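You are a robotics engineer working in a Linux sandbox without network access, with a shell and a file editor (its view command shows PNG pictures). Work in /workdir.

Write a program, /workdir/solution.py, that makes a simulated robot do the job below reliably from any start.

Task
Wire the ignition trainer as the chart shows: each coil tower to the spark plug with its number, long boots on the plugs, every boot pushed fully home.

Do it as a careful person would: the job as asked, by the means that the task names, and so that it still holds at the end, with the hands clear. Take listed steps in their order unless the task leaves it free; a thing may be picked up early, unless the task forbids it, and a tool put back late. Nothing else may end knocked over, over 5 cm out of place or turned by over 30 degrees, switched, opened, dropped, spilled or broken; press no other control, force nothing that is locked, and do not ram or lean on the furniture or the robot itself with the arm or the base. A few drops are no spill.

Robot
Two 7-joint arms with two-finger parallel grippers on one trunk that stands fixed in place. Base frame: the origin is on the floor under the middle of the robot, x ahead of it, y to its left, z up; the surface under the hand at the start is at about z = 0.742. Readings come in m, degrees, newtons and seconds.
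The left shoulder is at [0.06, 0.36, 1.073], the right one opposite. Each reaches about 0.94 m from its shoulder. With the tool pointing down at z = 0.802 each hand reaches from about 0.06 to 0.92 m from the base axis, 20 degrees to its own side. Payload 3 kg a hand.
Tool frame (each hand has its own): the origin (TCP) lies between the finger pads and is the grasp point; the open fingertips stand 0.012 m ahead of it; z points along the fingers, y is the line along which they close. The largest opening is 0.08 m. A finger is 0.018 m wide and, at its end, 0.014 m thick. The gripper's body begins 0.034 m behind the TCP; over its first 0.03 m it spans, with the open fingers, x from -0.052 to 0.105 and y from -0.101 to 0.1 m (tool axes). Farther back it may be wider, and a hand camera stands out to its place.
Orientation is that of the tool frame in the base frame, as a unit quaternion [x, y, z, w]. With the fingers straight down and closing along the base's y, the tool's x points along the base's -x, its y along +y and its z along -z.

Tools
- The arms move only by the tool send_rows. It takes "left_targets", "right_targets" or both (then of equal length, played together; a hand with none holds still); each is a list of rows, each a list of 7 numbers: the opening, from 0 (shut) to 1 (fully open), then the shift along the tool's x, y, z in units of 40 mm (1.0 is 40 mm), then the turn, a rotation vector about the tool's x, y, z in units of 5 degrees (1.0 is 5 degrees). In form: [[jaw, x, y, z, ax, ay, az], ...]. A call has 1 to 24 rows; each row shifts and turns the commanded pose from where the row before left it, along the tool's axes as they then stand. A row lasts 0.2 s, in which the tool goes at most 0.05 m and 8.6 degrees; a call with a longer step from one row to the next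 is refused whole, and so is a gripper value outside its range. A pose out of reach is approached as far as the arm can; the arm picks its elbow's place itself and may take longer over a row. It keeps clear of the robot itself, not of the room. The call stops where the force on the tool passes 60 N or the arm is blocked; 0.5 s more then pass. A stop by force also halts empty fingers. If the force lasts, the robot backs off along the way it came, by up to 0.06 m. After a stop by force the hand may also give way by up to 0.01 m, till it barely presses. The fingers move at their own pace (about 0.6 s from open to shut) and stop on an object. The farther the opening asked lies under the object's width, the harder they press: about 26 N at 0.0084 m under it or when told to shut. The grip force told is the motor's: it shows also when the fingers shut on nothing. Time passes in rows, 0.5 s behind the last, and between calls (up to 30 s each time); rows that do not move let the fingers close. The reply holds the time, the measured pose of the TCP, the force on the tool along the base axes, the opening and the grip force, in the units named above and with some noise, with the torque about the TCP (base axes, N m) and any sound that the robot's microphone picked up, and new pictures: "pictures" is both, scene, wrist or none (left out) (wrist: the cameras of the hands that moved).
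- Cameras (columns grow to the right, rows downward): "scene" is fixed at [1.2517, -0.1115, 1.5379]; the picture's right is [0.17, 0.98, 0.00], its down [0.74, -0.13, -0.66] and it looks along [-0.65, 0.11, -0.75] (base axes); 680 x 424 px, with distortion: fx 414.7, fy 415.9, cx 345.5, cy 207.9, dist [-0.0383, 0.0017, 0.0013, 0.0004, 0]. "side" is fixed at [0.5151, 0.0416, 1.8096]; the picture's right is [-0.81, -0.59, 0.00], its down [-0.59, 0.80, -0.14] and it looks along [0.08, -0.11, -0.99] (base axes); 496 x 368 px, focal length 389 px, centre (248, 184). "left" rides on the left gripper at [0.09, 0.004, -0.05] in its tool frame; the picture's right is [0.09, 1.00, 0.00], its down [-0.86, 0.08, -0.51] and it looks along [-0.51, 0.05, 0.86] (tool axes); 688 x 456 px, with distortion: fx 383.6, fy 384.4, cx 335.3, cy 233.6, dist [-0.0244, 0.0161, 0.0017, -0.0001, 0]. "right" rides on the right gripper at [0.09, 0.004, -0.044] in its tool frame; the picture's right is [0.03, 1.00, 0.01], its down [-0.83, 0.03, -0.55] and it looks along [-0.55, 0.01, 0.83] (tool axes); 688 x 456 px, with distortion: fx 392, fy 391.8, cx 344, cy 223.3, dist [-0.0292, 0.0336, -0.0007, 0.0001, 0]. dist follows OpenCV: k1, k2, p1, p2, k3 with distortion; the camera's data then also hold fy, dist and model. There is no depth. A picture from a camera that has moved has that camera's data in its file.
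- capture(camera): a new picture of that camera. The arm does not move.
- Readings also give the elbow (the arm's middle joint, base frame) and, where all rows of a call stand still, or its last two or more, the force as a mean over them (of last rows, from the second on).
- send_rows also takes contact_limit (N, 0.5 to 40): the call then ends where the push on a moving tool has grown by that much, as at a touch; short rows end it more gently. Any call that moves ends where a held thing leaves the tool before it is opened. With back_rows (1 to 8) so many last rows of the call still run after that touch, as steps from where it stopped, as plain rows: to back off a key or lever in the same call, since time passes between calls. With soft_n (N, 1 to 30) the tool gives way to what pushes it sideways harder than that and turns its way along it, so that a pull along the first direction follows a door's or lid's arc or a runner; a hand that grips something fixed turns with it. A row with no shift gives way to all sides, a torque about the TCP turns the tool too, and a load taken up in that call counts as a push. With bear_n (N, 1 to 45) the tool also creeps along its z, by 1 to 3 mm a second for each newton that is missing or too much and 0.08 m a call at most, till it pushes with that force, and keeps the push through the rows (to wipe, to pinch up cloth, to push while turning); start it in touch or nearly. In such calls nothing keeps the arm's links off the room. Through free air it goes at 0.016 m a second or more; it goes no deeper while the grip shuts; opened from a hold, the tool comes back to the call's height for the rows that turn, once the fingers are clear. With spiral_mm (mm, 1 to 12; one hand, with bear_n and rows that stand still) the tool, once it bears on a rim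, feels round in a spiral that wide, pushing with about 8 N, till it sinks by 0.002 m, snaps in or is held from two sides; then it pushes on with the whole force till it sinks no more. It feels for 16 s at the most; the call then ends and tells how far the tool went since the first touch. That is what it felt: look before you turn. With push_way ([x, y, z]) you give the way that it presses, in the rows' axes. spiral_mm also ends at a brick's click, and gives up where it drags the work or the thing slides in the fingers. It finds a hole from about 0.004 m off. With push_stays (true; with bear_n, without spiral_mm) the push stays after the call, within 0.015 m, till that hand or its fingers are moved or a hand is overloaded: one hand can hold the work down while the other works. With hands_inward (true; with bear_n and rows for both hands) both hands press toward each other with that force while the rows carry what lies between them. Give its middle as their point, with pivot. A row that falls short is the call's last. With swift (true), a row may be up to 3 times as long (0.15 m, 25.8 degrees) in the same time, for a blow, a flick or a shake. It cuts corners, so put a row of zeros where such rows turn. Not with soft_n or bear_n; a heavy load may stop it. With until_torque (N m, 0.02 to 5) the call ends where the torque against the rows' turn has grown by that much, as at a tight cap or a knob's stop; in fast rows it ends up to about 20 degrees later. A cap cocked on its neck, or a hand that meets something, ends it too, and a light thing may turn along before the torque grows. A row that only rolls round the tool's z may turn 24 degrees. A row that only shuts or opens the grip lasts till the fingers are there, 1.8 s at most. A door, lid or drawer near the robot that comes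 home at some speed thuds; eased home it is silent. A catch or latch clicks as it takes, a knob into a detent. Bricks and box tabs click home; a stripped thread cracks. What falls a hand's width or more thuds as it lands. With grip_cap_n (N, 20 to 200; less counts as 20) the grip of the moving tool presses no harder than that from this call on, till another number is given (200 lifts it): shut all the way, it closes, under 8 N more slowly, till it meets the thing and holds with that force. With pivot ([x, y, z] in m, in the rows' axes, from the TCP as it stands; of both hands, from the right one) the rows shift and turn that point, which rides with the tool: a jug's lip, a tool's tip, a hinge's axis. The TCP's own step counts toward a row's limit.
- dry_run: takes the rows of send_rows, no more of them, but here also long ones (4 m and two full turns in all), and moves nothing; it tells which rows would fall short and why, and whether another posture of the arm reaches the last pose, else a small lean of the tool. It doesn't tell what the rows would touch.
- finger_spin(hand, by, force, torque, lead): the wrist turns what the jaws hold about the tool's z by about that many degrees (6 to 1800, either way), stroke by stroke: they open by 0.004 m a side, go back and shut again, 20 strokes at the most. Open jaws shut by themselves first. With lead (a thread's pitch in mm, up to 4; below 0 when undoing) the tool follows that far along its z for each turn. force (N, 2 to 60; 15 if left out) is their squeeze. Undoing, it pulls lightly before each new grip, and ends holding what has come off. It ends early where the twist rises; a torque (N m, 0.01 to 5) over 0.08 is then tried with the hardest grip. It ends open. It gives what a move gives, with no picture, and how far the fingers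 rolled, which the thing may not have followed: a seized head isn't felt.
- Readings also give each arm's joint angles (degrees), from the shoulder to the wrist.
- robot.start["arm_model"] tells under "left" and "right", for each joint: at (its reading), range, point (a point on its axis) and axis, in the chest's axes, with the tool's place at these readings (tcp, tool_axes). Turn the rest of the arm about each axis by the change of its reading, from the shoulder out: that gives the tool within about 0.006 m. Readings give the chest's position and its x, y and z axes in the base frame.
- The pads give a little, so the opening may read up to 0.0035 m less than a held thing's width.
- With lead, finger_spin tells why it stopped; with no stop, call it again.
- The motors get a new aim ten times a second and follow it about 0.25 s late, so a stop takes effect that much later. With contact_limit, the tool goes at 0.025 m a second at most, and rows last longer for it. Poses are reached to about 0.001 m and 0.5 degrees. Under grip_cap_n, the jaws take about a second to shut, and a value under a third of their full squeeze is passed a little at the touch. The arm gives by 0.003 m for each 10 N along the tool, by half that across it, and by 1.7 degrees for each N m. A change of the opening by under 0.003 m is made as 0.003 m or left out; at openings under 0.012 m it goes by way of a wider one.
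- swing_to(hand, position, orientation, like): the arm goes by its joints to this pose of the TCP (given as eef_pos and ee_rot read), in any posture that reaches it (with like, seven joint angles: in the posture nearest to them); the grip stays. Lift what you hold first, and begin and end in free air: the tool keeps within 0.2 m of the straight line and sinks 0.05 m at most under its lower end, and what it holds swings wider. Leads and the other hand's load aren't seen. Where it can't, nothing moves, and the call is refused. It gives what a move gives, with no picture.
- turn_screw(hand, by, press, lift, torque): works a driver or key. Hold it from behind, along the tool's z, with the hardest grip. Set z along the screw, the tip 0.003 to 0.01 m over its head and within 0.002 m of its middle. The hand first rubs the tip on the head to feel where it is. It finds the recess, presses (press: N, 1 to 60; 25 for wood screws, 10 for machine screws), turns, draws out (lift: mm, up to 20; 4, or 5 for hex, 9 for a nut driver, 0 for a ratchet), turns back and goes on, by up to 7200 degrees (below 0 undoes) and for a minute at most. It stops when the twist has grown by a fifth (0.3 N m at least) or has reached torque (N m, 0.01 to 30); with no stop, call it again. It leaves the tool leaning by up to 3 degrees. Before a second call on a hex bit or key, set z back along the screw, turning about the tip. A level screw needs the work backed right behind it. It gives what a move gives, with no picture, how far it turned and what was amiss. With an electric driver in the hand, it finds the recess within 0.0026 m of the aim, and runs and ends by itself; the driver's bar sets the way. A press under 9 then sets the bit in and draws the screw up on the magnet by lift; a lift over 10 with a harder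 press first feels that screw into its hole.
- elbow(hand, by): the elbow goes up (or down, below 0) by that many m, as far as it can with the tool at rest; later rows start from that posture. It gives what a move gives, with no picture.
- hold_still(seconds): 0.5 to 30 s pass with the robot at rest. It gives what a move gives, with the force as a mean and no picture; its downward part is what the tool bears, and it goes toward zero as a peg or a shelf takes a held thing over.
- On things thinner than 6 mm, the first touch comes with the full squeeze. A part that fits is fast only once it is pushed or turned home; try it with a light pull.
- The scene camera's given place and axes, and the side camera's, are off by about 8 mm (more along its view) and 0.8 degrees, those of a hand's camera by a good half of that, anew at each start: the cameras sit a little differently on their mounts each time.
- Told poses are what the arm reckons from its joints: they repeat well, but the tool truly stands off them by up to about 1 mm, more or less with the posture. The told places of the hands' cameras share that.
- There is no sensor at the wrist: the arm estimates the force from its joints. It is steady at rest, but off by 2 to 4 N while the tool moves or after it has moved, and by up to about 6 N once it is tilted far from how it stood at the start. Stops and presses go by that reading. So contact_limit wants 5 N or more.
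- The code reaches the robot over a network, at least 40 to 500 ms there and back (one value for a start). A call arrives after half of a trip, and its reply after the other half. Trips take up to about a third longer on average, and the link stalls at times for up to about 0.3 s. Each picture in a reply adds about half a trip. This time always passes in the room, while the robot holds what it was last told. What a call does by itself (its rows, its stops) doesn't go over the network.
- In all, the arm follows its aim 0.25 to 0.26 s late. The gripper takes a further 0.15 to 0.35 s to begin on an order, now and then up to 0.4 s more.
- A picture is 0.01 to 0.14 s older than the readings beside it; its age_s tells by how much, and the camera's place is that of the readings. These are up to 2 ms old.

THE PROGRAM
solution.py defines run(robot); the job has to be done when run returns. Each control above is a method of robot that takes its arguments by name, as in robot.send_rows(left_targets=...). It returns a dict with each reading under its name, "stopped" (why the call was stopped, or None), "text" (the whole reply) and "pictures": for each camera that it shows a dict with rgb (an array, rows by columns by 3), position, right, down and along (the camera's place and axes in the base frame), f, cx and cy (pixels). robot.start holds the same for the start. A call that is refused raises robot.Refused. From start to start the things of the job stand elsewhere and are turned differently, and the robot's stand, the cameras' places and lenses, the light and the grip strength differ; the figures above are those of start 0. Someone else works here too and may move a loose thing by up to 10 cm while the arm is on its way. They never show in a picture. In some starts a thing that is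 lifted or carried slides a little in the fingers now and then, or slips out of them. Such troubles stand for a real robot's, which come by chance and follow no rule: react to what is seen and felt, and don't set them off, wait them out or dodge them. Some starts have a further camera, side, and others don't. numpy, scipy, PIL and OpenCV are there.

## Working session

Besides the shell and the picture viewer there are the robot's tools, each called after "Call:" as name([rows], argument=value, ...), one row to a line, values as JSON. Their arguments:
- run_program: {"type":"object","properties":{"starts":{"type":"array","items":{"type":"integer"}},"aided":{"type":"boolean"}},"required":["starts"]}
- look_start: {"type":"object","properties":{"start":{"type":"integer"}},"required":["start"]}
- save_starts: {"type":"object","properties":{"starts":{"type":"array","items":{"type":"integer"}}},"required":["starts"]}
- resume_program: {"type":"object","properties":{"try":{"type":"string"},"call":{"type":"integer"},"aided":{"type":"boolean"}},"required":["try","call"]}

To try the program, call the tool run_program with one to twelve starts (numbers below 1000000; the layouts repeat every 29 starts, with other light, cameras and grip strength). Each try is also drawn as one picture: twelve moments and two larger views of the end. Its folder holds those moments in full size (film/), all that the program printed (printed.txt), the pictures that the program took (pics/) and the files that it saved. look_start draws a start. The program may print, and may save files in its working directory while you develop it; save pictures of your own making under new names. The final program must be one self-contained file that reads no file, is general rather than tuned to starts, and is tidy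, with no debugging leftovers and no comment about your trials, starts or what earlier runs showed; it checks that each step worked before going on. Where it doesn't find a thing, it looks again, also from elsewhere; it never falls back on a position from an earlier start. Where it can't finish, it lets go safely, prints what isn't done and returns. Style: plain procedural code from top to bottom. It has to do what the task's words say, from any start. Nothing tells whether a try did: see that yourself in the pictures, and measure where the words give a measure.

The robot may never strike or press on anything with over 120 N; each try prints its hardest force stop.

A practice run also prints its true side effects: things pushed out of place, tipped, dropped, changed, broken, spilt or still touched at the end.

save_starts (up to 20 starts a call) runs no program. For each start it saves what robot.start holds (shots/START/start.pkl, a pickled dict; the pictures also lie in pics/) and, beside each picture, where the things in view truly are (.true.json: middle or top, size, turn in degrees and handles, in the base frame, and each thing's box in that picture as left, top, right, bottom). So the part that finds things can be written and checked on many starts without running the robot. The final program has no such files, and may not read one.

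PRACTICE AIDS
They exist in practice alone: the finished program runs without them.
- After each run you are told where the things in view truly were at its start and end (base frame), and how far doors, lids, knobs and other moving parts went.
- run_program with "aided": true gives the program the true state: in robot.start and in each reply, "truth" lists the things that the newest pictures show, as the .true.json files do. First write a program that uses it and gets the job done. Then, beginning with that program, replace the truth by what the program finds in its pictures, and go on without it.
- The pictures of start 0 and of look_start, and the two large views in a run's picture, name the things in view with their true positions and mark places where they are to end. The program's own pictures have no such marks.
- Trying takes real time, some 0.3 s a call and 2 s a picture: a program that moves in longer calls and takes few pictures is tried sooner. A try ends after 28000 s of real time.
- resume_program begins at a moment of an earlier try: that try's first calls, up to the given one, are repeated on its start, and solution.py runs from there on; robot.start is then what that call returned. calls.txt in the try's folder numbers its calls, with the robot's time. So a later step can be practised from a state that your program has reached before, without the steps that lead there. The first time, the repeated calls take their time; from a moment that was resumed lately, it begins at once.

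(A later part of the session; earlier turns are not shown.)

```bash
cd /workdir && cat src/f_boots.py src/g_cables.py
```

```text
# ---------------------------------------------------------------- finding the boots

def with_maps(job, view):
    """The view with five maps: clear of the fingers, red, black, light and bluish."""
    clear = np.zeros(view["rgb"].shape[:2], np.float32)
    clear[4:-4, 4:-4] = 1
    from_tool = dict(view, place=job["mount"][view["hand"]][0], axes=job["mount"][view["hand"]][1])
    for side in (1, -1):
        corners = [[x * wide, side * (view["gap"] / 2 + y), z] for z, wide, thick in FINGER_SECTIONS
                   for x in (1.1, -1.1) for y in (-0.002, thick + 0.002)]
        cv2.fillConvexPoly(clear, cv2.convexHull(project(from_tool, np.array(corners)).astype(np.int32)), 0)
    pixels = project(view, level_grid([-0.15, 0, 0], 0.17, 0.55, 0.01))
    table = sample(view["rgb"], pixels)[sample(clear, pixels) > 0.9]
    white = np.median(table if len(table) > 20 else view["rgb"].reshape(-1, 3), 0)
    r, g, b = cv2.split(cv2.GaussianBlur(view["rgb"] / np.maximum(white, 1), (0, 0), 0.7))
    red = np.clip((r - (g + b) / 2) / 0.8, 0, 1)
    black = np.clip((0.7 - np.maximum(r, b)) / 0.3, 0, 1)
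    return dict(view, maps=np.dstack([clear, red, black, g, np.clip(b - g, -0.02, 0.08)]))


def look(job, hand):
    return with_maps(job, placed(take_picture(job, hand), job["frame"], job["errors"]))


def boot_scores(views, kind, poses):
    """How well boots at poses [x, y, z of the tail, yaw, rise] fit the views, from 0 to about 1."""
    along = np.linspace(0.008, kind["length"] - 0.004, 6)
    radius = np.interp(along, [0, TAPER], [0.0045, kind["radius"]])
    rings = [np.c_[along, side * radius + np.sign(side) * more, front * radius] for side, more, front in
             [(0, 0, 1), (1, -0.002, 0.3), (-1, -0.002, 0.3), (1, 0.002, 0), (-1, 0.002, 0)]]
    cable = [[s, t, CABLE_RADIUS] for t in (0, 0.0045, -0.0045) for s in (0.002, -0.002, -0.006, -0.01)]
    probes = np.concatenate(rings + [cable]).astype(np.float32)
    tails, axis = poses[:, :3], heading(poses[:, 3], poses[:, 4])
    total, count = 0, 0.2
    for view in views:
        side = unit(np.cross(view["place"] - tails, axis))
        points = tails[:, None] + probes @ np.stack([axis, side, np.cross(axis, side)], 1)
        values = sample(view["maps"], project(view, points))
        _, red, black, light, bluish = values[:, :30].reshape(-1, 5, 6, 5).transpose(3, 0, 1, 2)
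        middle, left, right = values[:, 30:, 1].reshape(-1, 3, 4).transpose(1, 0, 2)
        joint = (0.5 * np.minimum(2 * middle[:, 1:], 1).mean(1) + 0.7 * (middle[:, 1] - middle[:, 0])
                 - 0.9 * np.abs(left - right).mean(1))
        edge = np.abs(light[:, 1:3] - light[:, 3:])
        if kind is LONG:
            body, edge = black[:, :3], np.tanh(edge / 0.4)
        else:
            body = np.clip(1 - black - 3 * red, 0, 1)[:, :3]
            edge = np.tanh(edge / 0.25 + (bluish[:, 1:3] - bluish[:, 3:]) / 0.05) * (red[:, 3:] < 0.1)
        score = np.maximum(joint, 0) * body.mean((1, 2)) ** 2 * np.maximum(0.2 + edge.mean((1, 2)), 0)
        seen = values[..., 0].min(1)
        total, count = total + seen * np.sqrt(score), count + seen
    sunk = kind["radius"] - tails[:, 2] - np.minimum(TAPER * axis[:, 2], kind["length"] * axis[:, 2])
    return total / count - 30 * np.maximum(sunk, 0) - np.clip(-3 * sunk, 0, 0.04) - 0.04 * np.abs(axis[:, 2])


def fit_boot(views, kind, pose, spread):
    """The boot that fits the views best near that pose."""
    noise = np.random.default_rng(0).normal(size=(8, 200, 5))
    for steps in noise:
        poses = pose + steps * spread
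        scores = boot_scores(views, kind, poses)
        best = poses[np.argsort(-scores)[:16]]
        pose, spread = best.mean(0), 0.7 * best.std(0) + 0.3 * np.asarray(spread)
    return {"kind": kind, "pose": pose, "score": scores.max(), "post": None}


def boot_point(boot, from_tail):
    return boot["pose"][:3] + np.multiply.outer(from_tail, heading(*boot["pose"][3:]))


def alike(boot, other):
    """Whether two boots take up much the same room."""
    return np.linalg.norm(boot_point(boot, 0.02) - boot_point(other, 0.02)) < 0.013


def behind_posts(points):
    return (points[..., 0] > 0.06) & (abs(points[..., 1]) < 0.42)


def find_boots(views, kind, seated):
    """The likeliest loose boots of a kind. They are sought where the red of a cable has a corner."""
    guesses = []
    grid = level_grid([-0.16, 0, kind["radius"]], 0.28, 0.78, 0.002)
    around = np.array(list(itertools.product([-0.003, 0, 0.003], [-0.003, 0, 0.003], [0], range(0, 360, 15), [0])))
    for view in views:
        red = sample(view["maps"][..., 1], project(view, grid))
        corners = cv2.goodFeaturesToTrack(red, 90, 0.04, 4, mask=np.uint8(~behind_posts(grid)), blockSize=4)
        for j, i in [] if corners is None else corners[:, 0].astype(int):
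            poses = np.r_[grid[i, j], 0, 0] + around
            scores = boot_scores([view], kind, poses)
            if scores.max() > 0.25:
                ray = np.r_[view["place"] - grid[i, j], 0, 0]
                poses = poses[scores.argmax()] + np.outer(np.arange(0, 0.08, 0.003), ray / ray[2])
                poses = np.concatenate([poses + [0, 0, 0, 0, rise] for rise in (0, -25)])
                scores = boot_scores(views, kind, poses)
                guesses.append({"pose": poses[scores.argmax()], "score": scores.max()})
    tried, boots = [], []
    for guess in sorted(guesses, key=lambda each: -each["score"]):
        if len(seated + tried) < 13 and not any(alike(guess, boot) for boot in seated + tried):
            tried.append(fit_boot(views, kind, guess["pose"], [0.003, 0.003, 0.003, 10, 8]))
    for boot in sorted(tried, key=lambda each: -each["score"]):
        if boot["score"] > 0.3 and not any(alike(boot, other) for other in seated + boots):
            boots.append(boot)
    return boots[:8 - len(seated)]


def tail_offset(view, tail, axis):
    """How far a boot's tail is ahead of its expected place, along its axis; None if it isn't seen."""
    offsets = np.arange(0.012, -0.035, -0.00025)
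    side = unit(np.cross(view["place"] - tail, axis))
    line = tail + CABLE_RADIUS * np.cross(axis, side) + np.outer(offsets, axis)
    red = np.mean([sample(view["maps"][..., 1], project(view, line + t * side)) for t in (-0.001, 0, 0.001)], 0)
    first = np.argmax(red > 0.4 * red.max())
    return offsets[first] if red.max() > 0.2 and first > 0 else None


# ---------------------------------------------------------------- tracing the cables

def cable_view(view, boots):
    """The view with two maps: where a cable would not be hidden by a finger, boot or post, and red."""
    clear = view["maps"][..., 0].copy()
    rods = [(np.array([[0, y, POST_Z], [0.04, y, POST_Z]]), 0.007) for y in POST_Y]
    rods += [(boot_point(boot, np.array([0.012, boot["kind"]["length"] - 0.006])), 0.01)
             for boot in boots if boot["score"] > SURE_BOOT]
    for ends, radius in rods:
        width = 2 * radius * view["focal"][0] / max((ends[0] - view["place"]) @ view["axes"][:, 2], 0.1)
        cv2.line(clear, *project(view, ends).round().astype(int).tolist(), 0, max(round(width), 1))
    return dict(view, maps=np.dstack([clear, view["maps"][..., 1]]))


def cable_costs(views, points, directions):
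    """How unlike a cable with that direction each point looks: about 0 on one and 1 beside it."""
    total, count = 0, 1e-6
    for view in views:
        side = 0.004 * unit(np.cross(view["place"] - points, directions))
        values = sample(view["maps"], project(view, np.stack([points, points + side, points - side])))
        seen, (middle, left, right) = values[0, :, 0], values[..., 1]
        ridge = np.clip((middle - np.maximum(left, right)) / (0.6 * middle + 0.03), 0, 1)
        total, count = total + seen * (np.clip(1 - middle / 0.45, 0, 1) + 0.25 * (1 - ridge)), count + seen
    unseen = 0.15 * np.clip(2 - count, 0, 1) + 0.25 * np.clip(1 - count, 0, 1)
    height = points[:, 2] - CABLE_RADIUS
    sunk = np.minimum(-100 * (height + 0.001), np.where(points[:, 0] < NEAREST_X, 0.1, np.inf))
    return total / count + unseen + np.maximum(0.4 * height, sunk) + behind_posts(points)


def overlap(gaps):
    """1 where two points, that far apart, are on the same stretch of cable; else 0."""
    return np.clip(3.2 - 500 * np.sqrt(gaps ** 2 @ [1, 1, 0.3]), 0, 1)


def best_of_each(keys, most):
    """Of rows that are sorted from best to worst, the indices of the first few with each key."""
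    codes = np.floor(keys).astype(np.int64) @ 1009 ** np.arange(keys.shape[1])
    order = np.argsort(codes, kind="stable")
    rank = np.arange(len(order)) - np.searchsorted(codes[order], codes[order])
    return np.sort(order[rank < most])


def trace(views, boot, count, taken):
    """The likely courses of the cable from a boot on, of count points, best first, with costs. They shun taken points."""
    random, tree = np.random.default_rng(0), cKDTree(taken)
    paths, costs = boot_point(boot, np.array([[0, -TRACE_STEP]])), np.zeros(1)
    for _ in range(count - 2):
        parents = np.arange(5000) % len(paths)
        before = unit(paths[:, -1] - paths[:, -2])[parents]
        ways = unit(before + random.normal(size=(5000, 3)) * random.uniform(0.04, 0.33, (5000, 1)))
        points = paths[parents, -1] + TRACE_STEP * ways
        totals = costs[parents] + BEND_COST * ((ways - before) ** 2).sum(1) + cable_costs(views, points, ways)
        totals += overlap(paths[parents] - points[:, None]).max(1)
        totals += 0.5 * overlap(taken[tree.query(points)[1]] - points)
        kept = np.argsort(totals)
        kept = kept[best_of_each(np.c_[points[kept] / 0.002, ways[kept] / 0.2], 1)]
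        kept = kept[best_of_each(points[kept] / [0.007, 0.007, 0.012], 10)][:400]
        paths, costs = np.concatenate([paths[parents[kept]], points[kept, None]], 1), totals[kept]
    return paths[:200], costs[:200]


def trace_half(views, boot, taken):
    return trace(views, boot, CABLE_BALLS // 2, taken)


def join_halves(one, other):
    """The best whole cable that two traced halves make, if it has to have a lead's length, and its cost."""
    chords = other[0][None, :, -1] - one[0][:, None, -1]
    ways = [unit(paths[:, -1] - paths[:, -2]) for paths, _ in (one, other)]
    bends = ((unit(chords) - ways[0][:, None]) ** 2).sum(2) + ((unit(chords) + ways[1]) ** 2).sum(2)
    steps = one[0].shape[1]
    excess = np.linalg.norm(chords, axis=2) + 2 * (steps - 1) * TRACE_STEP - CABLE_LENGTH
    (first, rows), (second, columns) = (np.unique(paths.reshape(-1, 3), axis=0, return_inverse=True)
                                        for paths, _ in (one, other))
    shared = overlap(first[:, None] - second)[:, columns.reshape(-1, steps)].max(2)[rows.reshape(-1, steps)].sum(1)
    costs = one[1][:, None] + other[1] + 0.6 * BEND_COST * bends + (excess / 0.006) ** 2 + np.maximum(shared - 2, 0)
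    i, j = np.unravel_index(costs.argmin(), costs.shape)
    return np.r_[one[0][i], other[0][j, ::-1]], costs.min()


def pair_boots(job, views, longs, shorts, taken):
    """The leads, best first: each has its two boots, its cable, and how much worse any other pairing would be."""
    halves = [[trace_half(views, boot, taken) for boot in boots] for boots in (longs, shorts)]
    cables, gains = {}, np.zeros((len(longs), len(shorts)))
    for i, j in np.ndindex(gains.shape):
        cables[i, j], cost = join_halves(halves[0][i], halves[1][j])
        if longs[i]["post"] is not None:
            # The mate of a boot that was carried to its plug can't lie where a short boot lay before.
            cost += 10 if any(alike(shorts[j], boot) for boot in job["lay before"]) else -6
        gains[i, j] = max(20 * (min(longs[i]["score"], 0.8) + min(shorts[j]["score"], 0.8)) - cost, 0)
    pairs = linear_sum_assignment(-gains)
    leads = []
    for i, j in sorted(zip(*pairs), key=lambda pair: -gains[pair]):
        others = gains.copy()
        others[i, j] = 0
        margin = gains[pairs].sum() - others[linear_sum_assignment(-others)].sum()
        if gains[i, j] > 0:
            leads.append({"boots": [longs[i], shorts[j]], "cable": cables[i, j], "margin": margin})
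            leads[-1]["gain"] = gains[i, j]  #DBG
    return leads


def home_boot(post):
    kind = LONG if post in PLUGS else SHORT
    return {"kind": kind, "pose": np.array([kind["home"], POST_Y[post], POST_Z, 0, 0]), "score": 1, "post": post}


def loose_boots(lead):
    return [boot for boot in lead["boots"] if boot["post"] is None]


def seated_boot(lead):
    return next((boot for boot in lead["boots"] if boot["post"] is not None), None)


def unclaimed(boots, leads):
    return [boot for boot in boots if not any(alike(boot, other) for lead in leads for other in lead["boots"])]


def cable_points(leads):
    return np.concatenate([LABELS] + [lead["cable"] for lead in leads])


def unmoved_leads(job, views, boots):
    """The leads of the last survey that still lie as they did."""
    half_wired = any(job["partner"][post] not in job["seated"] for post in job["seated"])
    leads = []
    for lead in job["leads"]:
        misfits = cable_costs(views, lead["cable"], unit(np.gradient(lead["cable"], axis=0))) > 0.8
        ends = [next((boot for boot in boots if alike(boot, old)), None) for old in lead["boots"]]
        if all(ends) and lead["margin"] > 0 and (misfits.sum() < 4 or half_wired and not loose_boots(lead)):
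            leads.append(dict(lead, boots=ends))
            leads[-1]["kept"] = True  #DBG
    return leads


def find_leads(job, views):
    """The leads in the views. Where a boot has no mate, the mate is guessed from the cable's course."""
    seated = {post: home_boot(post) for post in job["seated"]}
    single = [boot for post, boot in seated.items() if job["partner"][post] not in seated]
    longs, shorts = ([boot for boot in single if boot["kind"] is kind]
                     + find_boots(views, kind, [boot for boot in seated.values() if boot["kind"] is kind])
                     for kind in (LONG, SHORT))
    boots = list(seated.values()) + longs + shorts
    views = [cable_view(view, boots) for view in views]
    leads = unmoved_leads(job, views, boots)
    for plug in PLUGS:
        ends = [seated.get(plug), seated.get(job["partner"][plug])]
        if all(ends) and unclaimed(ends, leads):
            halves = [trace_half(views, boot, cable_points(leads)) for boot in ends]
            leads.append({"boots": ends, "cable": join_halves(*halves)[0], "margin": np.inf})
            leads[-1]["gain"] = 32 - join_halves(*halves)[1]  #DBG
    leads += pair_boots(job, views, unclaimed(longs, leads), unclaimed(shorts, leads), cable_points(leads))
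    leads = sorted(leads, key=lambda lead: len(loose_boots(lead)))[:6]
    for boot in sorted(longs + shorts, key=lambda each: -each["score"]):
        if unclaimed([boot], leads) and (boot["post"] is not None or len(leads) < 6 and boot["score"] > SURE_BOOT):
            cable = trace(views, boot, CABLE_BALLS, cable_points(leads))[0][0]
            order, kind = (1, SHORT) if boot["kind"] is LONG else (-1, LONG)
            mate = {"kind": kind, "pose": np.r_[cable[-1], yaw_of(cable[-2] - cable[-5]), 0], "score": 0, "post": None}
            leads.append({"boots": [boot, mate][::order], "cable": cable[::order], "margin": 0})
            leads[-1]["gain"] = 0  #DBG
    return leads


def survey(job):
    """Look over the table with both hands, never from quite the same places, and longer if something is in doubt."""
    job["jaw"] = {hand: 1.0 for hand in SIDES}
    job["views"], leads = [], []
    park(job, *SIDES)
    for place in LOOKOUTS + job["random"].uniform(-1, 1, (len(LOOKOUTS), 3)) * [0.03, 0.01, 4]:
        move_both(job, {hand: lookout(job, hand, *place) for hand in SIDES})
        job["views"] += [look(job, hand) for hand in SIDES]
        if len(job["views"]) in (6, 10):
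            leads = find_leads(job, job["views"])
            log(job, 'survey', len(job["views"]), describe(leads))  #DBG
            if len(leads) == 6 and all(lead["margin"] > SURE_PAIR * (len(loose_boots(lead)) == 1) for lead in leads):
                break
    event(job, 'survey', ids=[v['id'] for v in job["views"]], leads=leads)  #DBG
    job["leads"] = leads
```

```bash
cd /workdir && cat src/h_plan.py
```

```text
# ---------------------------------------------------------------- ways to take hold

def lead_balls(lead):
    """A lead as a chain of balls [x, y, z, radius, cost of a finger's touch, cost of the hand's touch]."""
    ends = []
    for boot in lead["boots"]:
        along = np.linspace(0.006, boot["kind"]["length"] - 0.006, BOOT_BALLS)
        costs = [4, 4] if boot["post"] is None else [100, 100]
        ends.append(np.c_[boot_point(boot, along), np.tile([boot["kind"]["radius"], *costs], (BOOT_BALLS, 1))])
    return np.r_[ends[0][::-1], np.c_[lead["cable"], np.tile([CABLE_RADIUS, 0.7, 0.1], (CABLE_BALLS, 1))], ends[1]]


def trainer_balls():
    """The posts, and the edges of the plate, the heads, their covers and the chart, as balls."""
    balls = [[x, y, POST_Z, radius] for y in POST_Y[PLUGS] for x, radius in [(-0.009, 0.0035), (0.002, 0.006)]]
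    balls += [[x, y, POST_Z, radius] for y in POST_Y for x, radius in [(0.007, 0.007), (0.017, 0.007), (0.03, 0.01)]]
    for x, z, end in [(0.03, 0.002, 0.36), (0.04, 0.03, 0.33), (0.04, 0.075, 0.33), (0.075, 0.1, 0.33),
                      (0.12, 0.1, 0.36), (0.13, 0.25, 0.36)]:
        balls += [[x, y, z, 0.006] for y in np.linspace(-end, end, 60)]
    return np.c_[balls, np.full((len(balls), 2), 100)]


def crowding(job, hand, pose, opening, balls, margin=0.003):
    """The cost of all that the hand would touch, or nearly, as it goes along its fingers to the pose."""
    x, y, z = ((balls[:, :3] - pose[:3]) @ tool_axes(pose)).T
    (tip, _, thin), (root, wide, thick) = FINGER_SECTIONS
    lens = job["mount"][hand][0]
    jaws = np.max([abs(x) - wide, abs(y) - opening / 2 - np.interp(z, [root, tip], [thick, thin]), z - tip], 0)
    body = np.max([abs(x + 0.005) - 0.047, abs(y) - 0.102, z - root], 0)
    camera = np.max([abs(x - lens[0] - 0.005) - 0.03, abs(y - lens[1]) - 0.025, z - lens[2] - 0.016], 0)
    gaps = np.c_[jaws, np.minimum(body, camera)] - balls[:, 3:4]
    return (balls[:, 4:] * np.clip(1 - gaps / margin, 0, 1.5)).sum()


def strain(job, hand, pose):
    """A cost that rises as the pose nears the limits of the arm."""
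    reach, turn = stretch(job, hand, pose), abs(wrist_turn(job, hand, pose)[0])
    across = -SIDES[hand] * pose[..., 1]
    excess = [(reach - 0.65) / 0.025, (0.29 - reach) / 0.025, (turn - 125) / 12, (across - 0.1) / 0.12]
    return (np.maximum(excess, 0) ** 3).sum(0)


def grasp_at(hand, point, angles, radius, least_depth=0.003):
    """A grasp on a round thing whose axis runs through the point, with the fingertips just off the table."""
    opening = 2 * radius + 0.009 if radius > CABLE_RADIUS else 0.022
    pose = np.r_[point, angles]
    slopes = np.abs(tool_axes(pose)[2])
    lowest = point[2] - slopes @ [FINGER_SECTIONS[0][1], opening / 2 + FINGER_SECTIONS[0][2], FINGERTIP]
    depth = max(least_depth, ((0.002 if radius > CABLE_RADIUS else 0.0005) - lowest) / slopes[2])
    return {"hand": hand, "pose": drawn_back(pose, depth), "depth": depth, "opening": opening, "radius": radius}


def leaning(yaw, rise, lean):
    """The hand's yaw and pitch over a boot. For a far lean it is turned round, so that its camera is on top."""
    return (yaw, rise + lean) if lean < 20 else (yaw + 180, -rise - lean)


def boot_grasp(hand, boot, grip, lean, roll, least_depth):
    """A grasp on a boot, grip from its tail."""
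    angles = [*leaning(*boot["pose"][3:], lean), roll]
    grasp = grasp_at(hand, boot_point(boot, grip), angles, boot["kind"]["radius"], least_depth)
    return dict(grasp, boot=boot, grip=grip, lean=lean, roll=roll, least_depth=least_depth)


def repeats(places, pose, within):
    """A cost for trying again what has been tried at one of the places."""
    return 2.5 * sum(np.linalg.norm(pose[..., :2] - place[:2], axis=-1) < within for place in places)


def grasp_cost(job, grasp, balls):
    hand, pose = grasp["hand"], grasp["pose"]
    lens_z = pose[2] + tool_axes(pose)[2] @ job["mount"][hand][0]
    cost = strain(job, hand, pose) + repeats(job["failed"], pose, 0.02) + abs(pose[4]) / 20 + abs(pose[5]) / 4
    if cost > 25 or lens_z < 0.03 or grasp["depth"] > FINGERTIP + 0.001:
        return np.inf
    return cost + crowding(job, hand, pose, grasp["opening"], balls)


def grasps_for(job, lead, others):
    """The grasps on a lead's loose boots and its cable, best first: each with the ball it holds and its twist to that."""
    own, grasps = lead_balls(lead), []
    for end, boot in enumerate(lead["boots"]):
        if boot["post"] is None and boot["score"] > 0.45:
            balls = np.r_[others, own[:-BOOT_BALLS - 2] if end else own[BOOT_BALLS + 2:]]
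            for choice in itertools.product(SIDES, [boot], boot["kind"]["grips"], LEANS, (0, 6, -6), (0.003, 0.007)):
                grasp = boot_grasp(*choice)
                cost = grasp_cost(job, grasp, balls) + 20 * (grasp["grip"] - 0.025) + 300 * (grasp["depth"] - 0.0045)
                along = CABLE_LENGTH + grasp["grip"] if end else -grasp["grip"]
                twist = grasp["pose"][3] - boot["pose"][3] + 180 * (1 - end)
                grasps.append(dict(grasp, cost=cost, ball=abs(ALONG - along).argmin(), twist=twist))
    for ball in range(BOOT_BALLS + (24 if seated_boot(lead) else 4), BOOT_BALLS + CABLE_BALLS - 3, 2):
        piece, balls = own[ball - 2:ball + 3, :3], np.r_[others, own[:ball - 2], own[ball + 3:]]
        course = unit(piece[3] - piece[1])
        # A lead is steered best from near a free boot, and worst by its bend.
        remote = np.interp(ALONG[ball], [0, 0.13, 0.17, 0.27, 0.31, CABLE_LENGTH],
                           [9, 7, 6, 4, 2.5, 0] if seated_boot(lead) else [1, 1.5, 5, 5, 2.5, 2])
        for hand, turn, pitch in itertools.product(SIDES, (0, 22, -22, 180, 158, -158), (0, 15, -15, -30)):
            grasp = grasp_at(hand, piece[2], [yaw_of(course) + turn, pitch, 0], CABLE_RADIUS)
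            cost = grasp_cost(job, grasp, balls) + abs(heading(turn)[1]) + 3 * abs(course[2]) + remote
            grasps.append(dict(grasp, cost=cost, ball=ball, twist=turn, piece=piece))
    return sorted((grasp for grasp in grasps if grasp["cost"] < 25), key=lambda grasp: grasp["cost"])


# ---------------------------------------------------------------- choosing what to do next

def open_posts(job, lead):
    """The posts that the lead's next boot may go on: a free plug, or the one that matches its seated boot's."""
    if seated_boot(lead):
        return [job["partner"][seated_boot(lead)["post"]]]
    return [plug for plug in PLUGS if plug not in job["seated"] and job["partner"][plug] not in job["seated"]]


def handedness(lead):
    """1 if the bend that a cable keeps carries its second boot to the left of its first, else -1."""
    course = np.unwrap(np.radians(yaw_of(np.diff(lead["cable"][::3], axis=0))))
    return 1 if course[-1] < course[0] else -1


def mismatch(job, lead, plug):
    """The cost of a plug at which a loose lead's short boot would land on the inner, crowded side."""
    side = handedness(lead)
    rivals = sum(handedness(other) == side for other in job["leads"] if not seated_boot(other))
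    suited = sum(side * POST_Y[post] > 0 for post in open_posts(job, lead))
    return 10 * (side * POST_Y[plug] < 0 and rivals <= suited)


def covering(job, points, plug, side):
    """How badly a lead that is wired to the plug, landing to that side, would cover a loose lead's points."""
    x, y = points[..., 0], points[..., 1]
    ends = POST_Y[[plug, job["partner"][plug]]]
    in_loop = abs(y - ends.mean()) < np.ptp(ends) / 2 + 0.02
    in_landing = abs(y - POST_Y[plug] - 0.13 * side) < 0.14
    return (np.clip((x + 0.23) / 0.1, 0, 1) * np.maximum(in_loop, 0.25 * in_landing)) @ WORTH


def exposure(job, points, plugs):
    return np.max([covering(job, points, plug, np.sign(POST_Y[plug])) for plug in plugs], 0)


def burden(lead, other):
    """How much of the other lead lies on this one."""
    apart, nearest = cKDTree(other["cable"][:, :2]).query(lead["cable"][:, :2])
    return (apart < 0.006) @ np.clip(0.4 + 100 * (other["cable"][nearest, 2] - lead["cable"][:, 2]), 0, 0.8)


def post_pose(grasp, post, short_by):
    """The pose at which the held boot is that much short of home on the post."""
    point = boot_point(home_boot(post), grasp["grip"] - short_by)
    return drawn_back(np.r_[point, leaning(0, 0, grasp["lean"]), 0], grasp["depth"])


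def landing_start(grasp, plug, side):
    """The pose from which a hanging lead comes in sideways to a plug, so that its other boot lands well clear."""
    x = -0.07 if side * POST_Y[plug] > 0 else -0.13
    return np.r_[x, POST_Y[plug] + 0.25 * side, 0.33, leaning(0, 0, grasp["lean"]), 0]


def onward_costs(job, lead):
    """The cost of bringing the lead's next boot to a post, for each hand, lean and post."""
    costs, side = {}, handedness(lead)
    for hand, lean, post in itertools.product(SIDES, LEANS, open_posts(job, lead)):
        grasp = {"lean": lean, "grip": 0.028, "depth": 0.005}
        costs[hand, lean, post] = strain(job, hand, post_pose(grasp, post, 0))
        if not seated_boot(lead):
            costs[hand, lean, post] += 0.5 * strain(job, hand, landing_start(grasp, post, side)) + mismatch(job, lead, post)
    return costs


def lead_shapes(layouts, side):
    """A lead's points and their courses for each layout [x, y, yaw of its first boot, how far its bend is opened]."""
    yaw, opened = layouts[:, 2:3], layouts[:, 3:]
    bend = np.interp(ALONG, [0.165, 0.253], [0, 180]) - opened * np.interp(ALONG, [0.08, 0.35], [0, 1])
    courses = yaw + 180 - side * bend
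    points = np.cumsum(np.diff(ALONG, prepend=0)[:, None] * heading(courses)[..., :2], 1)
    return points + (layouts[:, :2] - points[:, BOOT_BALLS])[:, None], courses


def level_poses(points, z, yaws, pitch):
    return np.column_stack([points, *np.broadcast_arrays(z, yaws, pitch, 0)])


def handiness(job, onward, points, yaws):
    """The extra cost of taking a boot to a post from each of these places."""
    costs = []
    for hand, lean in itertools.product(SIDES, LEANS):
        least = min(cost for key, cost in onward.items() if key[:2] == (hand, lean))
        costs.append(strain(job, hand, level_poses(points, 0.014, *leaning(yaws, 0, lean))) + lean / 10 + least)
    return np.min(costs, 0) - np.min(costs)


def clear_places(job, lead, others, onward):
    """The best ways for the lead to lie, out of the way and with its next boot free and handy: points, courses, costs."""
    fixed = seated_boot(lead)
    if fixed:
        choices = fixed["pose"][:1], fixed["pose"][1:2], range(-20, 21, 5), range(-90, 101, 5)
    else:
        choices = np.arange(-0.27, -0.03, 0.025), np.arange(-0.6, 0.61, 0.03), range(0, 360, 20), [30]
    points, courses = lead_shapes(np.array(list(itertools.product(*choices)), float), handedness(lead))
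    x, y = points[:, BOOT_BALLS if fixed else 0:].T
    within = ((x > NEAREST_X) & (x < np.where(abs(y) > 0.4, 0.03, -0.03)) & (abs(y) < 0.62)).all(0)
    points, courses = points[within], courses[within]
    apart, nearest = cKDTree(others[:, :2]).query(points)
    near = np.clip(1.5 - apart / 0.035, 0, 1)
    costs = 0.3 * (near * (others[nearest, 3] > 2 * CABLE_RADIUS)).sum(1)
    if fixed:
        costs += 0.7 * near[:, 30:] @ WORTH[::-1][30:] + handiness(job, onward, points[:, -2], courses[:, -2])
    else:
        costs += 0.7 * near @ WORTH + handiness(job, onward, points[:, 3], courses[:, 3] + 180)
        costs += 0.5 * exposure(job, points, open_posts(job, lead))
    best = np.argsort(costs)[:400]
    return points[best], courses[best], costs[best]


def release_height(grasp):
    """A boot is set down on the table; a cable is let go above it, lest it spring up between the fingers."""
    return 0.055 if "piece" in grasp else grasp["radius"] + grasp["depth"] + 0.002


def laying(job, plan):
    """The plan to lay a lead in the best of its clear places that the grasp allows."""
    hand, pose, ball, lead = plan["hand"], plan["pose"], plan["ball"], plan["lead"]
    points, courses, costs = plan["places"]
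    goals = level_poses(points[:, ball], release_height(plan), courses[:, ball] + plan["twist"], pose[4])
    # A hanging end touches down first; the held part is then drawn away from it, which opens the bend.
    spread = 0 if seated_boot(lead) else 0.15 * np.clip((0.19 - ALONG[ball]) / 0.06, -1, 1) * handedness(lead)
    overs = level_poses(goals[:, :2] + spread * heading(courses[:, 0] - 90)[:, :2], 0.3, goals[:, 3], pose[4])
    costs = (costs + strain(job, hand, goals) + 0.5 * strain(job, hand, overs) + repeats(job["laid"], goals, 0.05)
             + 2 * np.linalg.norm(goals[:, :2] - pose[:2], axis=1))
    best = costs.argmin()
    cost = plan["cost"] + 6 + 2 * len(job["laid"]) + 0.7 * costs[best]
    plan = dict(plan, shape=points[best], parts=(*plan["parts"], costs[best]))  #DBG
    return dict(plan, post=None, goal=goals[best], over=overs[best], cost=cost)


def plans_for(job, lead):
    """All that could be done with a lead: to put a boot on a post, or to lay it where it is handier."""
    rest = [other for other in job["leads"] if other is not lead]
    others = np.concatenate([trainer_balls()] + [lead_balls(other) for other in rest])
    if seated_boot(lead) is lead["boots"][1]:
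        lead = dict(lead, boots=lead["boots"][::-1], cable=lead["cable"][::-1])
    posts = open_posts(job, lead)
    if seated_boot(lead):
        urgency, costs = 30, {post: 0 for post in posts if lead["margin"] >= SURE_PAIR}
    else:
        overhang = np.clip(200 * (NEAREST_X - lead["cable"][:, 0].mean()), 0, 8)
        urgency = exposure(job, lead_balls(lead), posts) + overhang - sum(burden(lead, other) for other in rest)
        loose = [lead_balls(other) for other in rest if not seated_boot(other)]
        costs = {plug: sum(covering(job, balls, plug, handedness(lead)) for balls in loose) for plug in posts}
    onward = onward_costs(job, lead)
    places = clear_places(job, lead, others, onward)
    holds = [dict(grasp, lead=lead, places=places, cost=grasp["cost"] - urgency) for grasp in grasps_for(job, lead, others)]
    holds = [dict(hold, parts=(hold["cost"] + urgency, -urgency)) for hold in holds]  #DBG
    plans = [dict(hold, post=post, cost=hold["cost"] + costs[post] + onward[hold["hand"], hold["lean"], post])
             for hold in holds for post in costs if "boot" in hold and post in hold["boot"]["kind"]["posts"]]
    return plans + [laying(job, hold) for hold in holds[:150]]


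def way_up(start, height):
    """The poses that lift a lead, away from the posts and from the table's edge."""
    clear = start + [np.clip(-0.16 - start[0], -0.08, 0.05), 0, 0, 0, 0, 0]
    return [raised(start, 0.02), at_height(clear, min(height, HIGH)), at_height(clear, height)]


def way_for(plan, start):
    """The poses through which what is held is lifted, those through which it goes across, and those that lower it."""
    post, tethered = plan["post"], seated_boot(plan["lead"])
    if post is None and tethered:
        return way_up(start, 0.13), [at_height(plan["goal"], 0.13)], [plan["goal"]]
    if post is None:
        knee = at_height(plan["over"], 0.22 if "piece" in plan else 0.3)
        return way_up(start, HANG), [at_height(knee, HANG), knee, (knee + plan["goal"]) / 2], [plan["goal"]]
    before = post_pose(plan, post, plan["boot"]["kind"]["depth"] + 0.012)
    if tethered:
        over = np.r_[-0.07, (start[1] + before[1]) / 2, 0.22, before[3:]]
        return [at_height(start, 0.13)], [over, at_height(before, 0.13)], [before]
    aside, near = landing_start(plan, post, handedness(plan["lead"])), raised(before, 0.03)
    return way_up(start, HANG), [at_height(aside, HANG), aside, 0.2 * aside + 0.8 * near], [near, before]


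def choose_plan(job):
    """The best plan that the arm can follow from end to end, or None."""
    plans = [plan for lead in job["leads"] if loose_boots(lead) and open_posts(job, lead) for plan in plans_for(job, lead)]
    refused = []
    for plan in sorted(plans, key=lambda each: each["cost"]):
        hand, pose = plan["hand"], plan["pose"]
        key = (hand, plan["post"], *np.round(pose / [0.03, 0.03, 1, 40, 7, 100]))
        if key not in refused and len(refused) < 40:
            make_room(job, hand)
            if can_follow(job, hand, at_height(pose, HIGH), pose, *itertools.chain(*way_for(plan, pose))):
                return plan
            refused.append(key)
    return None
```

```bash
cd /workdir && cat src/i_act.py src/t_main.py src/dbg.py src/z_dbg.py; cat build.sh pl.sh lg.sh
```

```text
# ---------------------------------------------------------------- handling the leads

def seen_again(job, plan):
    """The plan, corrected by a close look from above its grasp; None if the lead is no longer there."""
    view = look(job, plan["hand"])
    if "piece" in plan:
        piece = plan["piece"]
        ways = unit(np.gradient(piece, axis=0))
        shifts = np.outer(np.arange(-0.006, 0.0061, 0.001), unit(np.cross(ways[2], [0, 0, 1])))
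        costs = [cable_costs([view, view], piece + shift, ways).mean() + 20 * np.linalg.norm(shift) for shift in shifts]
        log(job, 'cable again', np.round(costs, 2))  #DBG
        return dict(plan, pose=plan["pose"] + np.r_[shifts[np.argmin(costs)], 0, 0, 0]) if min(costs) < 0.6 else None
    old = plan["boot"]
    boot = fit_boot([view] * 2 + job["views"], old["kind"], old["pose"], [0.002, 0.002, 0.002, 5, 4])
    close = boot_scores([view], old["kind"], boot["pose"][None])[0]
    log(job, 'boot again', mm(old["pose"]), mm(boot["pose"]), round(boot["score"], 2), round(close, 2))  #DBG
    if close < 0.35:
        return None
    if boot_point(boot, plan["grip"])[2] < old["kind"]["radius"] + 0.0025 and abs(boot["pose"][4]) < 6:
        boot["pose"][[2, 4]] = old["kind"]["radius"], 0
    return dict(plan, **boot_grasp(plan["hand"], boot, plan["grip"], plan["lean"], plan["roll"], plan["least_depth"]))


def let_go(job, hand, opening):
    set_jaw(job, hand, opening)
    move(job, hand, drawn_back(pose_of(job, hand), 0.05), contact_limit=15)


def snagged(job, hand):
    """Whether a cable hangs on the raised hand: so near its camera, it looks thick."""
    view = look(job, hand)
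    half_widths = cv2.distanceTransform(np.uint8(view["maps"][..., 1] > 0.3), cv2.DIST_L2, 3)
    pixels = np.argwhere(half_widths > view["focal"][0] * CABLE_RADIUS / 0.115)[:, ::-1]
    rays = np.c_[(pixels - view["centre"]) / view["focal"], np.ones(len(pixels))] @ view["axes"].T
    at_covers = view["place"] + rays * (LABELS[0, 2] - view["place"][2]) / np.minimum(rays[:, 2:], -0.01)
    log(job, 'snag?', len(pixels), (at_covers[:, 0] < 0.05).sum())  #DBG
    return (at_covers[:, 0] < 0.05).sum() > 300


def rise(job, hand):
    """Raise the empty hand. If a cable has caught on a finger, tip it off to either side."""
    for _ in range(2):
        here = pose_of(job, hand)
        if move(job, hand, drawn_back(here, max(HIGH + 0.03 - here[2], 0)), contact_limit=15) and not snagged(job, hand):
            return
        log(job, 'SHED')  #DBG
        upright = np.r_[np.clip(here[0], -0.18, -0.12), here[1], HIGH, wrist_turn(job, hand, here)[1] + 45 * SIDES[hand], 0, 0]
        job["jaw"][hand] = 1.0
        for roll in (0, 65, -65, 0):
            move(job, hand, upright + [0, 0, 0, 0, 0, roll], contact_limit=15)


def pick_up(job, plan):
    """Take hold as planned. Gives the plan with the grasp as it turned out, or None."""
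    hand = plan["hand"]
    job["jaw"][hand] = plan["opening"] / FULL_OPENING
    above = drawn_back(plan["pose"], 0.07)
    plan = move(job, hand, at_height(above, max(HIGH, above[2])), above) and seen_again(job, plan)
    if not plan:
        return None
    pose = plan["pose"]
    if move(job, hand, drawn_back(pose, 0.035), step=0.02):
        move(job, hand, pose, step=0.012, contact_limit=8)
    depth = plan["depth"] + (pose[:3] - pose_of(job, hand)[:3]) @ tool_axes(pose)[:, 2]
    if depth < FINGERTIP + 0.001:
        squeeze = 2 * plan["radius"] - set_jaw(job, hand, 0)
        log(job, 'shut', 'depth %.1f (%.1f) squeeze %.1f' % (1000 * depth, 1000 * plan["depth"], 1000 * squeeze), job["reply"][hand + "_gripper_force"])  #DBG
        if -0.0015 < squeeze < 0.004:
            return dict(plan, depth=depth)
    let_go(job, hand, plan["opening"])
    return None


def still_held(job, plan):
    return job["reply"][plan["hand"] + "_finger_gap"] > 2 * plan["radius"] - 0.005


def carry(job, plan):
    """Carry what is held to its post, or without one to its clear place. True if it has come there."""
    hand = plan["hand"]
    up, across, down = way_for(plan, pose_of(job, hand))
    pace = {"contact_limit": 15} if seated_boot(plan["lead"]) else {"step": 0.02}
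    if move(job, hand, *up, contact_limit=15) and still_held(job, plan) and move(job, hand, *across, **pace):
        move(job, hand, *down, contact_limit=12)
    return still_held(job, plan) and np.linalg.norm(pose_of(job, hand)[:3] - down[-1][:3]) < 0.03


def lay_down(job, plan):
    """Lower what is held, clear of the posts, and let it go."""
    hand, here = plan["hand"], pose_of(job, plan["hand"])
    low = at_height(here, release_height(plan))
    while crowding(job, hand, low, plan["opening"], trainer_balls(), 0.01) > 0:
        low[0] -= 0.01
    if still_held(job, plan) and here[2] > low[2] + 0.02:
        move(job, hand, at_height(low, here[2]), low, contact_limit=10)
    job["laid"].append(pose_of(job, hand))
    let_go(job, hand, plan["opening"])


def push_firmly(job, hand, farthest):
    """Push toward the trainer in small steps, till a boot snaps home or the push is firm, and ease off. Gives the push."""
    push = 0
    for _ in range(25):
        if job["snapped"] or push > FIRM_PUSH or pose_of(job, hand)[0] > farthest:
            break
        step = np.clip((FIRM_PUSH + 2 - push) / 8000, 0.001, 0.004)
        if not move(job, hand, pose_of(job, hand) + [step, 0, 0, 0, 0, 0]):
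            return push
        push = -np.dot(job["reply"][hand + "_force"], heading(job["frame"][3]))
        log(job, ' ramp', mm(pose_of(job, hand)), round(push))  #DBG
    log(job, 'pushed', mm(pose_of(job, hand)), round(push), job["snapped"])  #DBG
    move(job, hand, pose_of(job, hand) - [push / 3000, 0, 0, 0, 0, 0])
    return push


def put_on(job, plan):
    """Feel for the tip of the post with the held boot, and push the boot on. True if it is on."""
    hand, post, depth = plan["hand"], plan["post"], plan["boot"]["kind"]["depth"]
    home, before = post_pose(plan, post, 0), post_pose(plan, post, depth + 0.008)
    job["snapped"] = False
    for lift in (0, 0.004, -0.004):
        move(job, hand, raised(before, lift), contact_limit=15)
        way = tool_axes(pose_of(job, hand))[0].tolist()
        send(job, {hand: still_rows(job, hand, 4)}, bear_n=20, spiral_mm=6, push_way=way)
        off = home - pose_of(job, hand)
        log(job, 'off', mm(-off))  #DBG
        if job["snapped"] or off[0] < depth - 0.007 and np.linalg.norm(off[1:3]) < 0.008:
            push_firmly(job, hand, home[0] + 0.009)
            return True
        move(job, hand, np.r_[before[0], pose_of(job, hand)[1:]], step=0.01)
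        if not still_held(job, plan):
            break
    return False


def check_post(job, post):
    """Take a close look at the boot on the post. Unless it has snapped home, press on its shoulder from behind."""
    tail = home_boot(post)["pose"][:3]
    options = [(strain(job, hand, np.r_[tail, 0, pitch, 0]) + pitch / 20 - 10 * side * tail[1], hand, pitch)
               for hand, side in SIDES.items() for pitch in (8, 15, 22)]
    _, hand, pitch = min(options)
    make_room(job, hand)
    job["jaw"][hand] = 0.027 / FULL_OPENING
    for _ in range(3):
        move(job, hand, np.r_[tail + [0.02, 0, 0.08], 0, pitch, 0])
        ahead = tail_offset(look(job, hand), tail, heading(0))
        log(job, 'home?', post, ahead, job["seated"][post])  #DBG
        if job["seated"][post] and ahead is not None and ahead > -HOME_WITHIN:
            break
        behind = drawn_back(np.r_[tail + [min(ahead or 0, 0) - 0.012, 0, 0], 0, pitch, 0], 0.003)
        move(job, hand, raised(behind, 0.04), behind, step=0.012, contact_limit=10)
        set_jaw(job, hand, 0.0092)
        job["snapped"] = False
        firm = push_firmly(job, hand, tail[0] + 0.002) > FIRM_PUSH - 10
        move(job, hand, behind, step=0.01)
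        let_go(job, hand, 0.027)
        if job["snapped"] or firm and job["seated"][post]:
            job["seated"][post] = True
            break
        if ahead is None and not firm:
            del job["seated"][post]
            job["leads"] = []
            break
    move(job, hand, at_height(pose_of(job, hand), HIGH), contact_limit=15)


def carry_out(job, plan):
    """Do what the plan says. True if it worked."""
    post = plan["post"]
    plan = pick_up(job, plan)
    if not plan:
        return False
    arrived = carry(job, plan)
    if arrived and post is not None:
        if put_on(job, plan):
            let_go(job, plan["hand"], plan["opening"])
            job["seated"][post] = job["snapped"]
            return True
        carry(job, laying(job, plan))
    lay_down(job, plan)
    return arrived and post is None


# ---------------------------------------------------------------- the job

def take_step(job):
    """See how the leads lie, and then put one boot on its post or lay one lead where it is handier."""
    survey(job)
    for lead in job["leads"]:
        if seated_boot(lead) and lead["margin"] == 0:
            check_post(job, seated_boot(lead)["post"])
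    plan = choose_plan(job)
    if plan is None:
        return
    plan.setdefault("goal", way_for(plan, plan["pose"])[-1][-1])  #DBG
    log(job, 'PLAN', plan["hand"], 'long' if plan["ball"] < 37 else 'short', 'cable %.0f' % (1000 * ALONG[plan["ball"]]) if "piece" in plan else 'boot', 'post', plan["post"], 'cost %.1f' % plan["cost"], mm(plan["pose"]), '->', mm(plan["goal"]), np.round(plan["parts"], 1))  #DBG
    event(job, 'plan', plan={k: v for k, v in plan.items() if k != 'places'})  #DBG
    if not seated_boot(plan["lead"]):
        job["lay before"] = [lead["boots"][1] for lead in job["leads"]]
    job["leads"] = [lead for lead in job["leads"] if unclaimed(lead["boots"], [plan["lead"]])]
    worked = carry_out(job, plan)
    rise(job, plan["hand"])
    if not worked:
        log(job, 'FAILED')  #DBG
        job["failed"].append(plan["pose"])
    elif plan["post"] is not None:
        job["laid"] = []
        if not job["seated"][plan["post"]]:
            check_post(job, plan["post"])


def wire(job):
    """Wire the trainer. Gives what is left undone, or None."""
    views = find_trainer(job)
    numbers = views and read_numbers(views)
    if numbers is None:
        return "the trainer and its numbers were not found, and no lead is fitted"
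    job["partner"] = [next(k for k in range(12) if k != post and numbers[k] == numbers[post]) for post in range(12)]
    for _ in range(MOST_STEPS):
        take_step(job)
        if len(job["seated"]) == 12:
            for post in np.argsort(POST_Y):
                check_post(job, post)
        if len(job["seated"]) == 12:
            break
    names = [("plug " if post in PLUGS else "tower ") + str(numbers[post]) for post in range(12) if not job["seated"].get(post)]
    return "no boot has snapped home on " + ", ".join(names) if names else None


def run(robot):
    start = robot.start
    job = {"robot": robot, "reply": start, "jaw": {hand: 1.0 for hand in SIDES}, "random": np.random.default_rng(0),
           "shoulder": {hand: np.add(start["chest position"], start["arm_model"][hand]["point"][0]) for hand in SIDES},
           "snapped": False, "seated": {}, "leads": [], "lay before": [], "failed": [], "laid": []}
    undone = wire(job)
    park(job, *SIDES)
    print("Not done: " + undone if undone else "All six leads are fitted.")
    print('time %.0f plans %d failed %d pics %d' % (job['reply']['time'], sum(e['kind'] == 'plan' for e in EVENTS), len(job['failed']), len(KEPT)))  #DBG
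import pickle, time, copy, traceback
np.set_printoptions(precision=4, suppress=True, linewidth=200)
KEPT = []
EVENTS = []
LINES = []
def log(job, *a):
    LINES.append('[%.0f p%d] ' % (job['reply']['time'] if job and 'reply' in job else -1, len(KEPT)) + ' '.join(map(str, a)))
def mm(p):
    return '(' + ' '.join(['%.1f' % (1000 * v) for v in p[:3]] + ['%.0f' % v for v in p[3:]]) + ')'
def note(job, rows, options):
    r = job['reply']
    if r['stopped'] or r.get('heard') or options:
        for h in rows:
            log(job, '   ', h, mm(pose_of(job, h)), 'F', np.round(np.array(r[h + '_force']) @ about_z(job['frame'][3])), 'gap', r[h + '_finger_gap'], {k: v for k, v in options.items() if k != 'push_way'}, r['stopped'] or '', 'HEARD ' + str(r['heard']) if r.get('heard') else '')
def describe(leads):
    return ' | '.join(('=' if l.get('kept') else '') + '%s g%.0f m%.0f' % (' '.join('P%d' % b['post'] if b['post'] is not None else '%.0f,%.0f:%.1f' % (*(100 * b['pose'][:2]), b['score']) for b in l['boots']), l['gain'], l['margin']) for l in leads)
def keep(job, picture):
    picture['id'] = len(KEPT)
    KEPT.append(dict(picture, rgb=cv2.imencode('.jpg', picture['rgb'].astype(np.uint8), [cv2.IMWRITE_JPEG_QUALITY, 97, cv2.IMWRITE_JPEG_SAMPLING_FACTOR, cv2.IMWRITE_JPEG_SAMPLING_FACTOR_444])[1], reply={k: v for k, v in job['reply'].items() if k not in ('pictures', 'text', 'arm_model')}))
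def event(job, kind, **k):
    EVENTS.append(dict(kind=kind, job=copy.deepcopy({a: b for a, b in job.items() if a not in ('robot', 'reply', 'views')}), time=job['reply']['time'], **copy.deepcopy(k)))
def dump():
    pickle.dump((KEPT, EVENTS), open('kept.pkl', 'wb'))
    open('log.txt', 'w').write('\n'.join(LINES) + '\n')
_run = run
def run(robot):
    try:
        _run(robot)
    finally:
        dump()
#!/bin/bash
cd /workdir/src
if [ "$1" = final ]; then cat a_head.py [b-t]_*.py | grep -v '#DBG' > ../solution.py
else cat a_head.py dbg.py [b-t]_*.py z_dbg.py > ../solution.py; fi
python -m py_compile ../solution.py && wc -l ../solution.py
#!/bin/bash
# one line per plan
python - "$@" <<'P'
import sys,re
for d in sys.argv[1:]:
    print('==',d); out=[]
    for l in open(f'/workdir/runs/{d}/log.txt'):
        m=re.match(r'\[(\d+) p(\d+)\] PLAN (\w)\w+ (\w)\w+ (.*?) post (\w+) cost (\S+) \((.*?)\) -> \((.*?)\)',l)
        if m:
            f=lambda s:(lambda v:'%.0f,%.0f,%.0f/%s,%s'%(float(v[0])/10,float(v[1])/10,float(v[2])/10,v[3],v[4]))(s.split())
            out.append('%d t%s %s%s %s c%s %s>%s'%(len(out),m[1],m[3].upper(),m[4],m[5].replace('cable ','k').replace('boot',''),m[7],f(m[8]),f(m[9]) if m[6]=='None' else 'P'+m[6]))
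        elif out:
            if 'FAILED' in l: out[-1]+=' FAIL'
            if 'snap' in l and 'HEARD' in l: out[-1]+=' snap'
            if 'thud' in l: out[-1]+=' thud'
            if 'changed by as much' in l: out[-1]+=' T'+re.search(r"limit': (\d+)",l)[1]
            if 'passed its limit' in l: out[-1]+=' HIT'+re.search(r'limit at (\d+)',l)[1]
            elif 'stopped' in l and 'changed by' not in l and 'sank' not in l: out[-1]+=' ['+l.split('hand): ')[-1][:28]+']'
    print(*out,sep='\n')
P
#!/bin/bash
# condensed log
grep -v 'contact_limit.: [0-9]*}  *$' /workdir/runs/$1/log.txt | grep -v -E '\] (coil|fit|digits|cable again)|^ ' | sed -E "s/stopped in row [0-9]+ \((left|right) hand\): //; s/; the commanded pose[^H]*//; s/it sank and bears again, or is held from two sides/SANK /; s/the force on the tool changed by as much as was asked/TOUCH /; s/'//g; s/  +/ /g; s/(0\.[0-9]{5})[0-9]+/\1/g"
```

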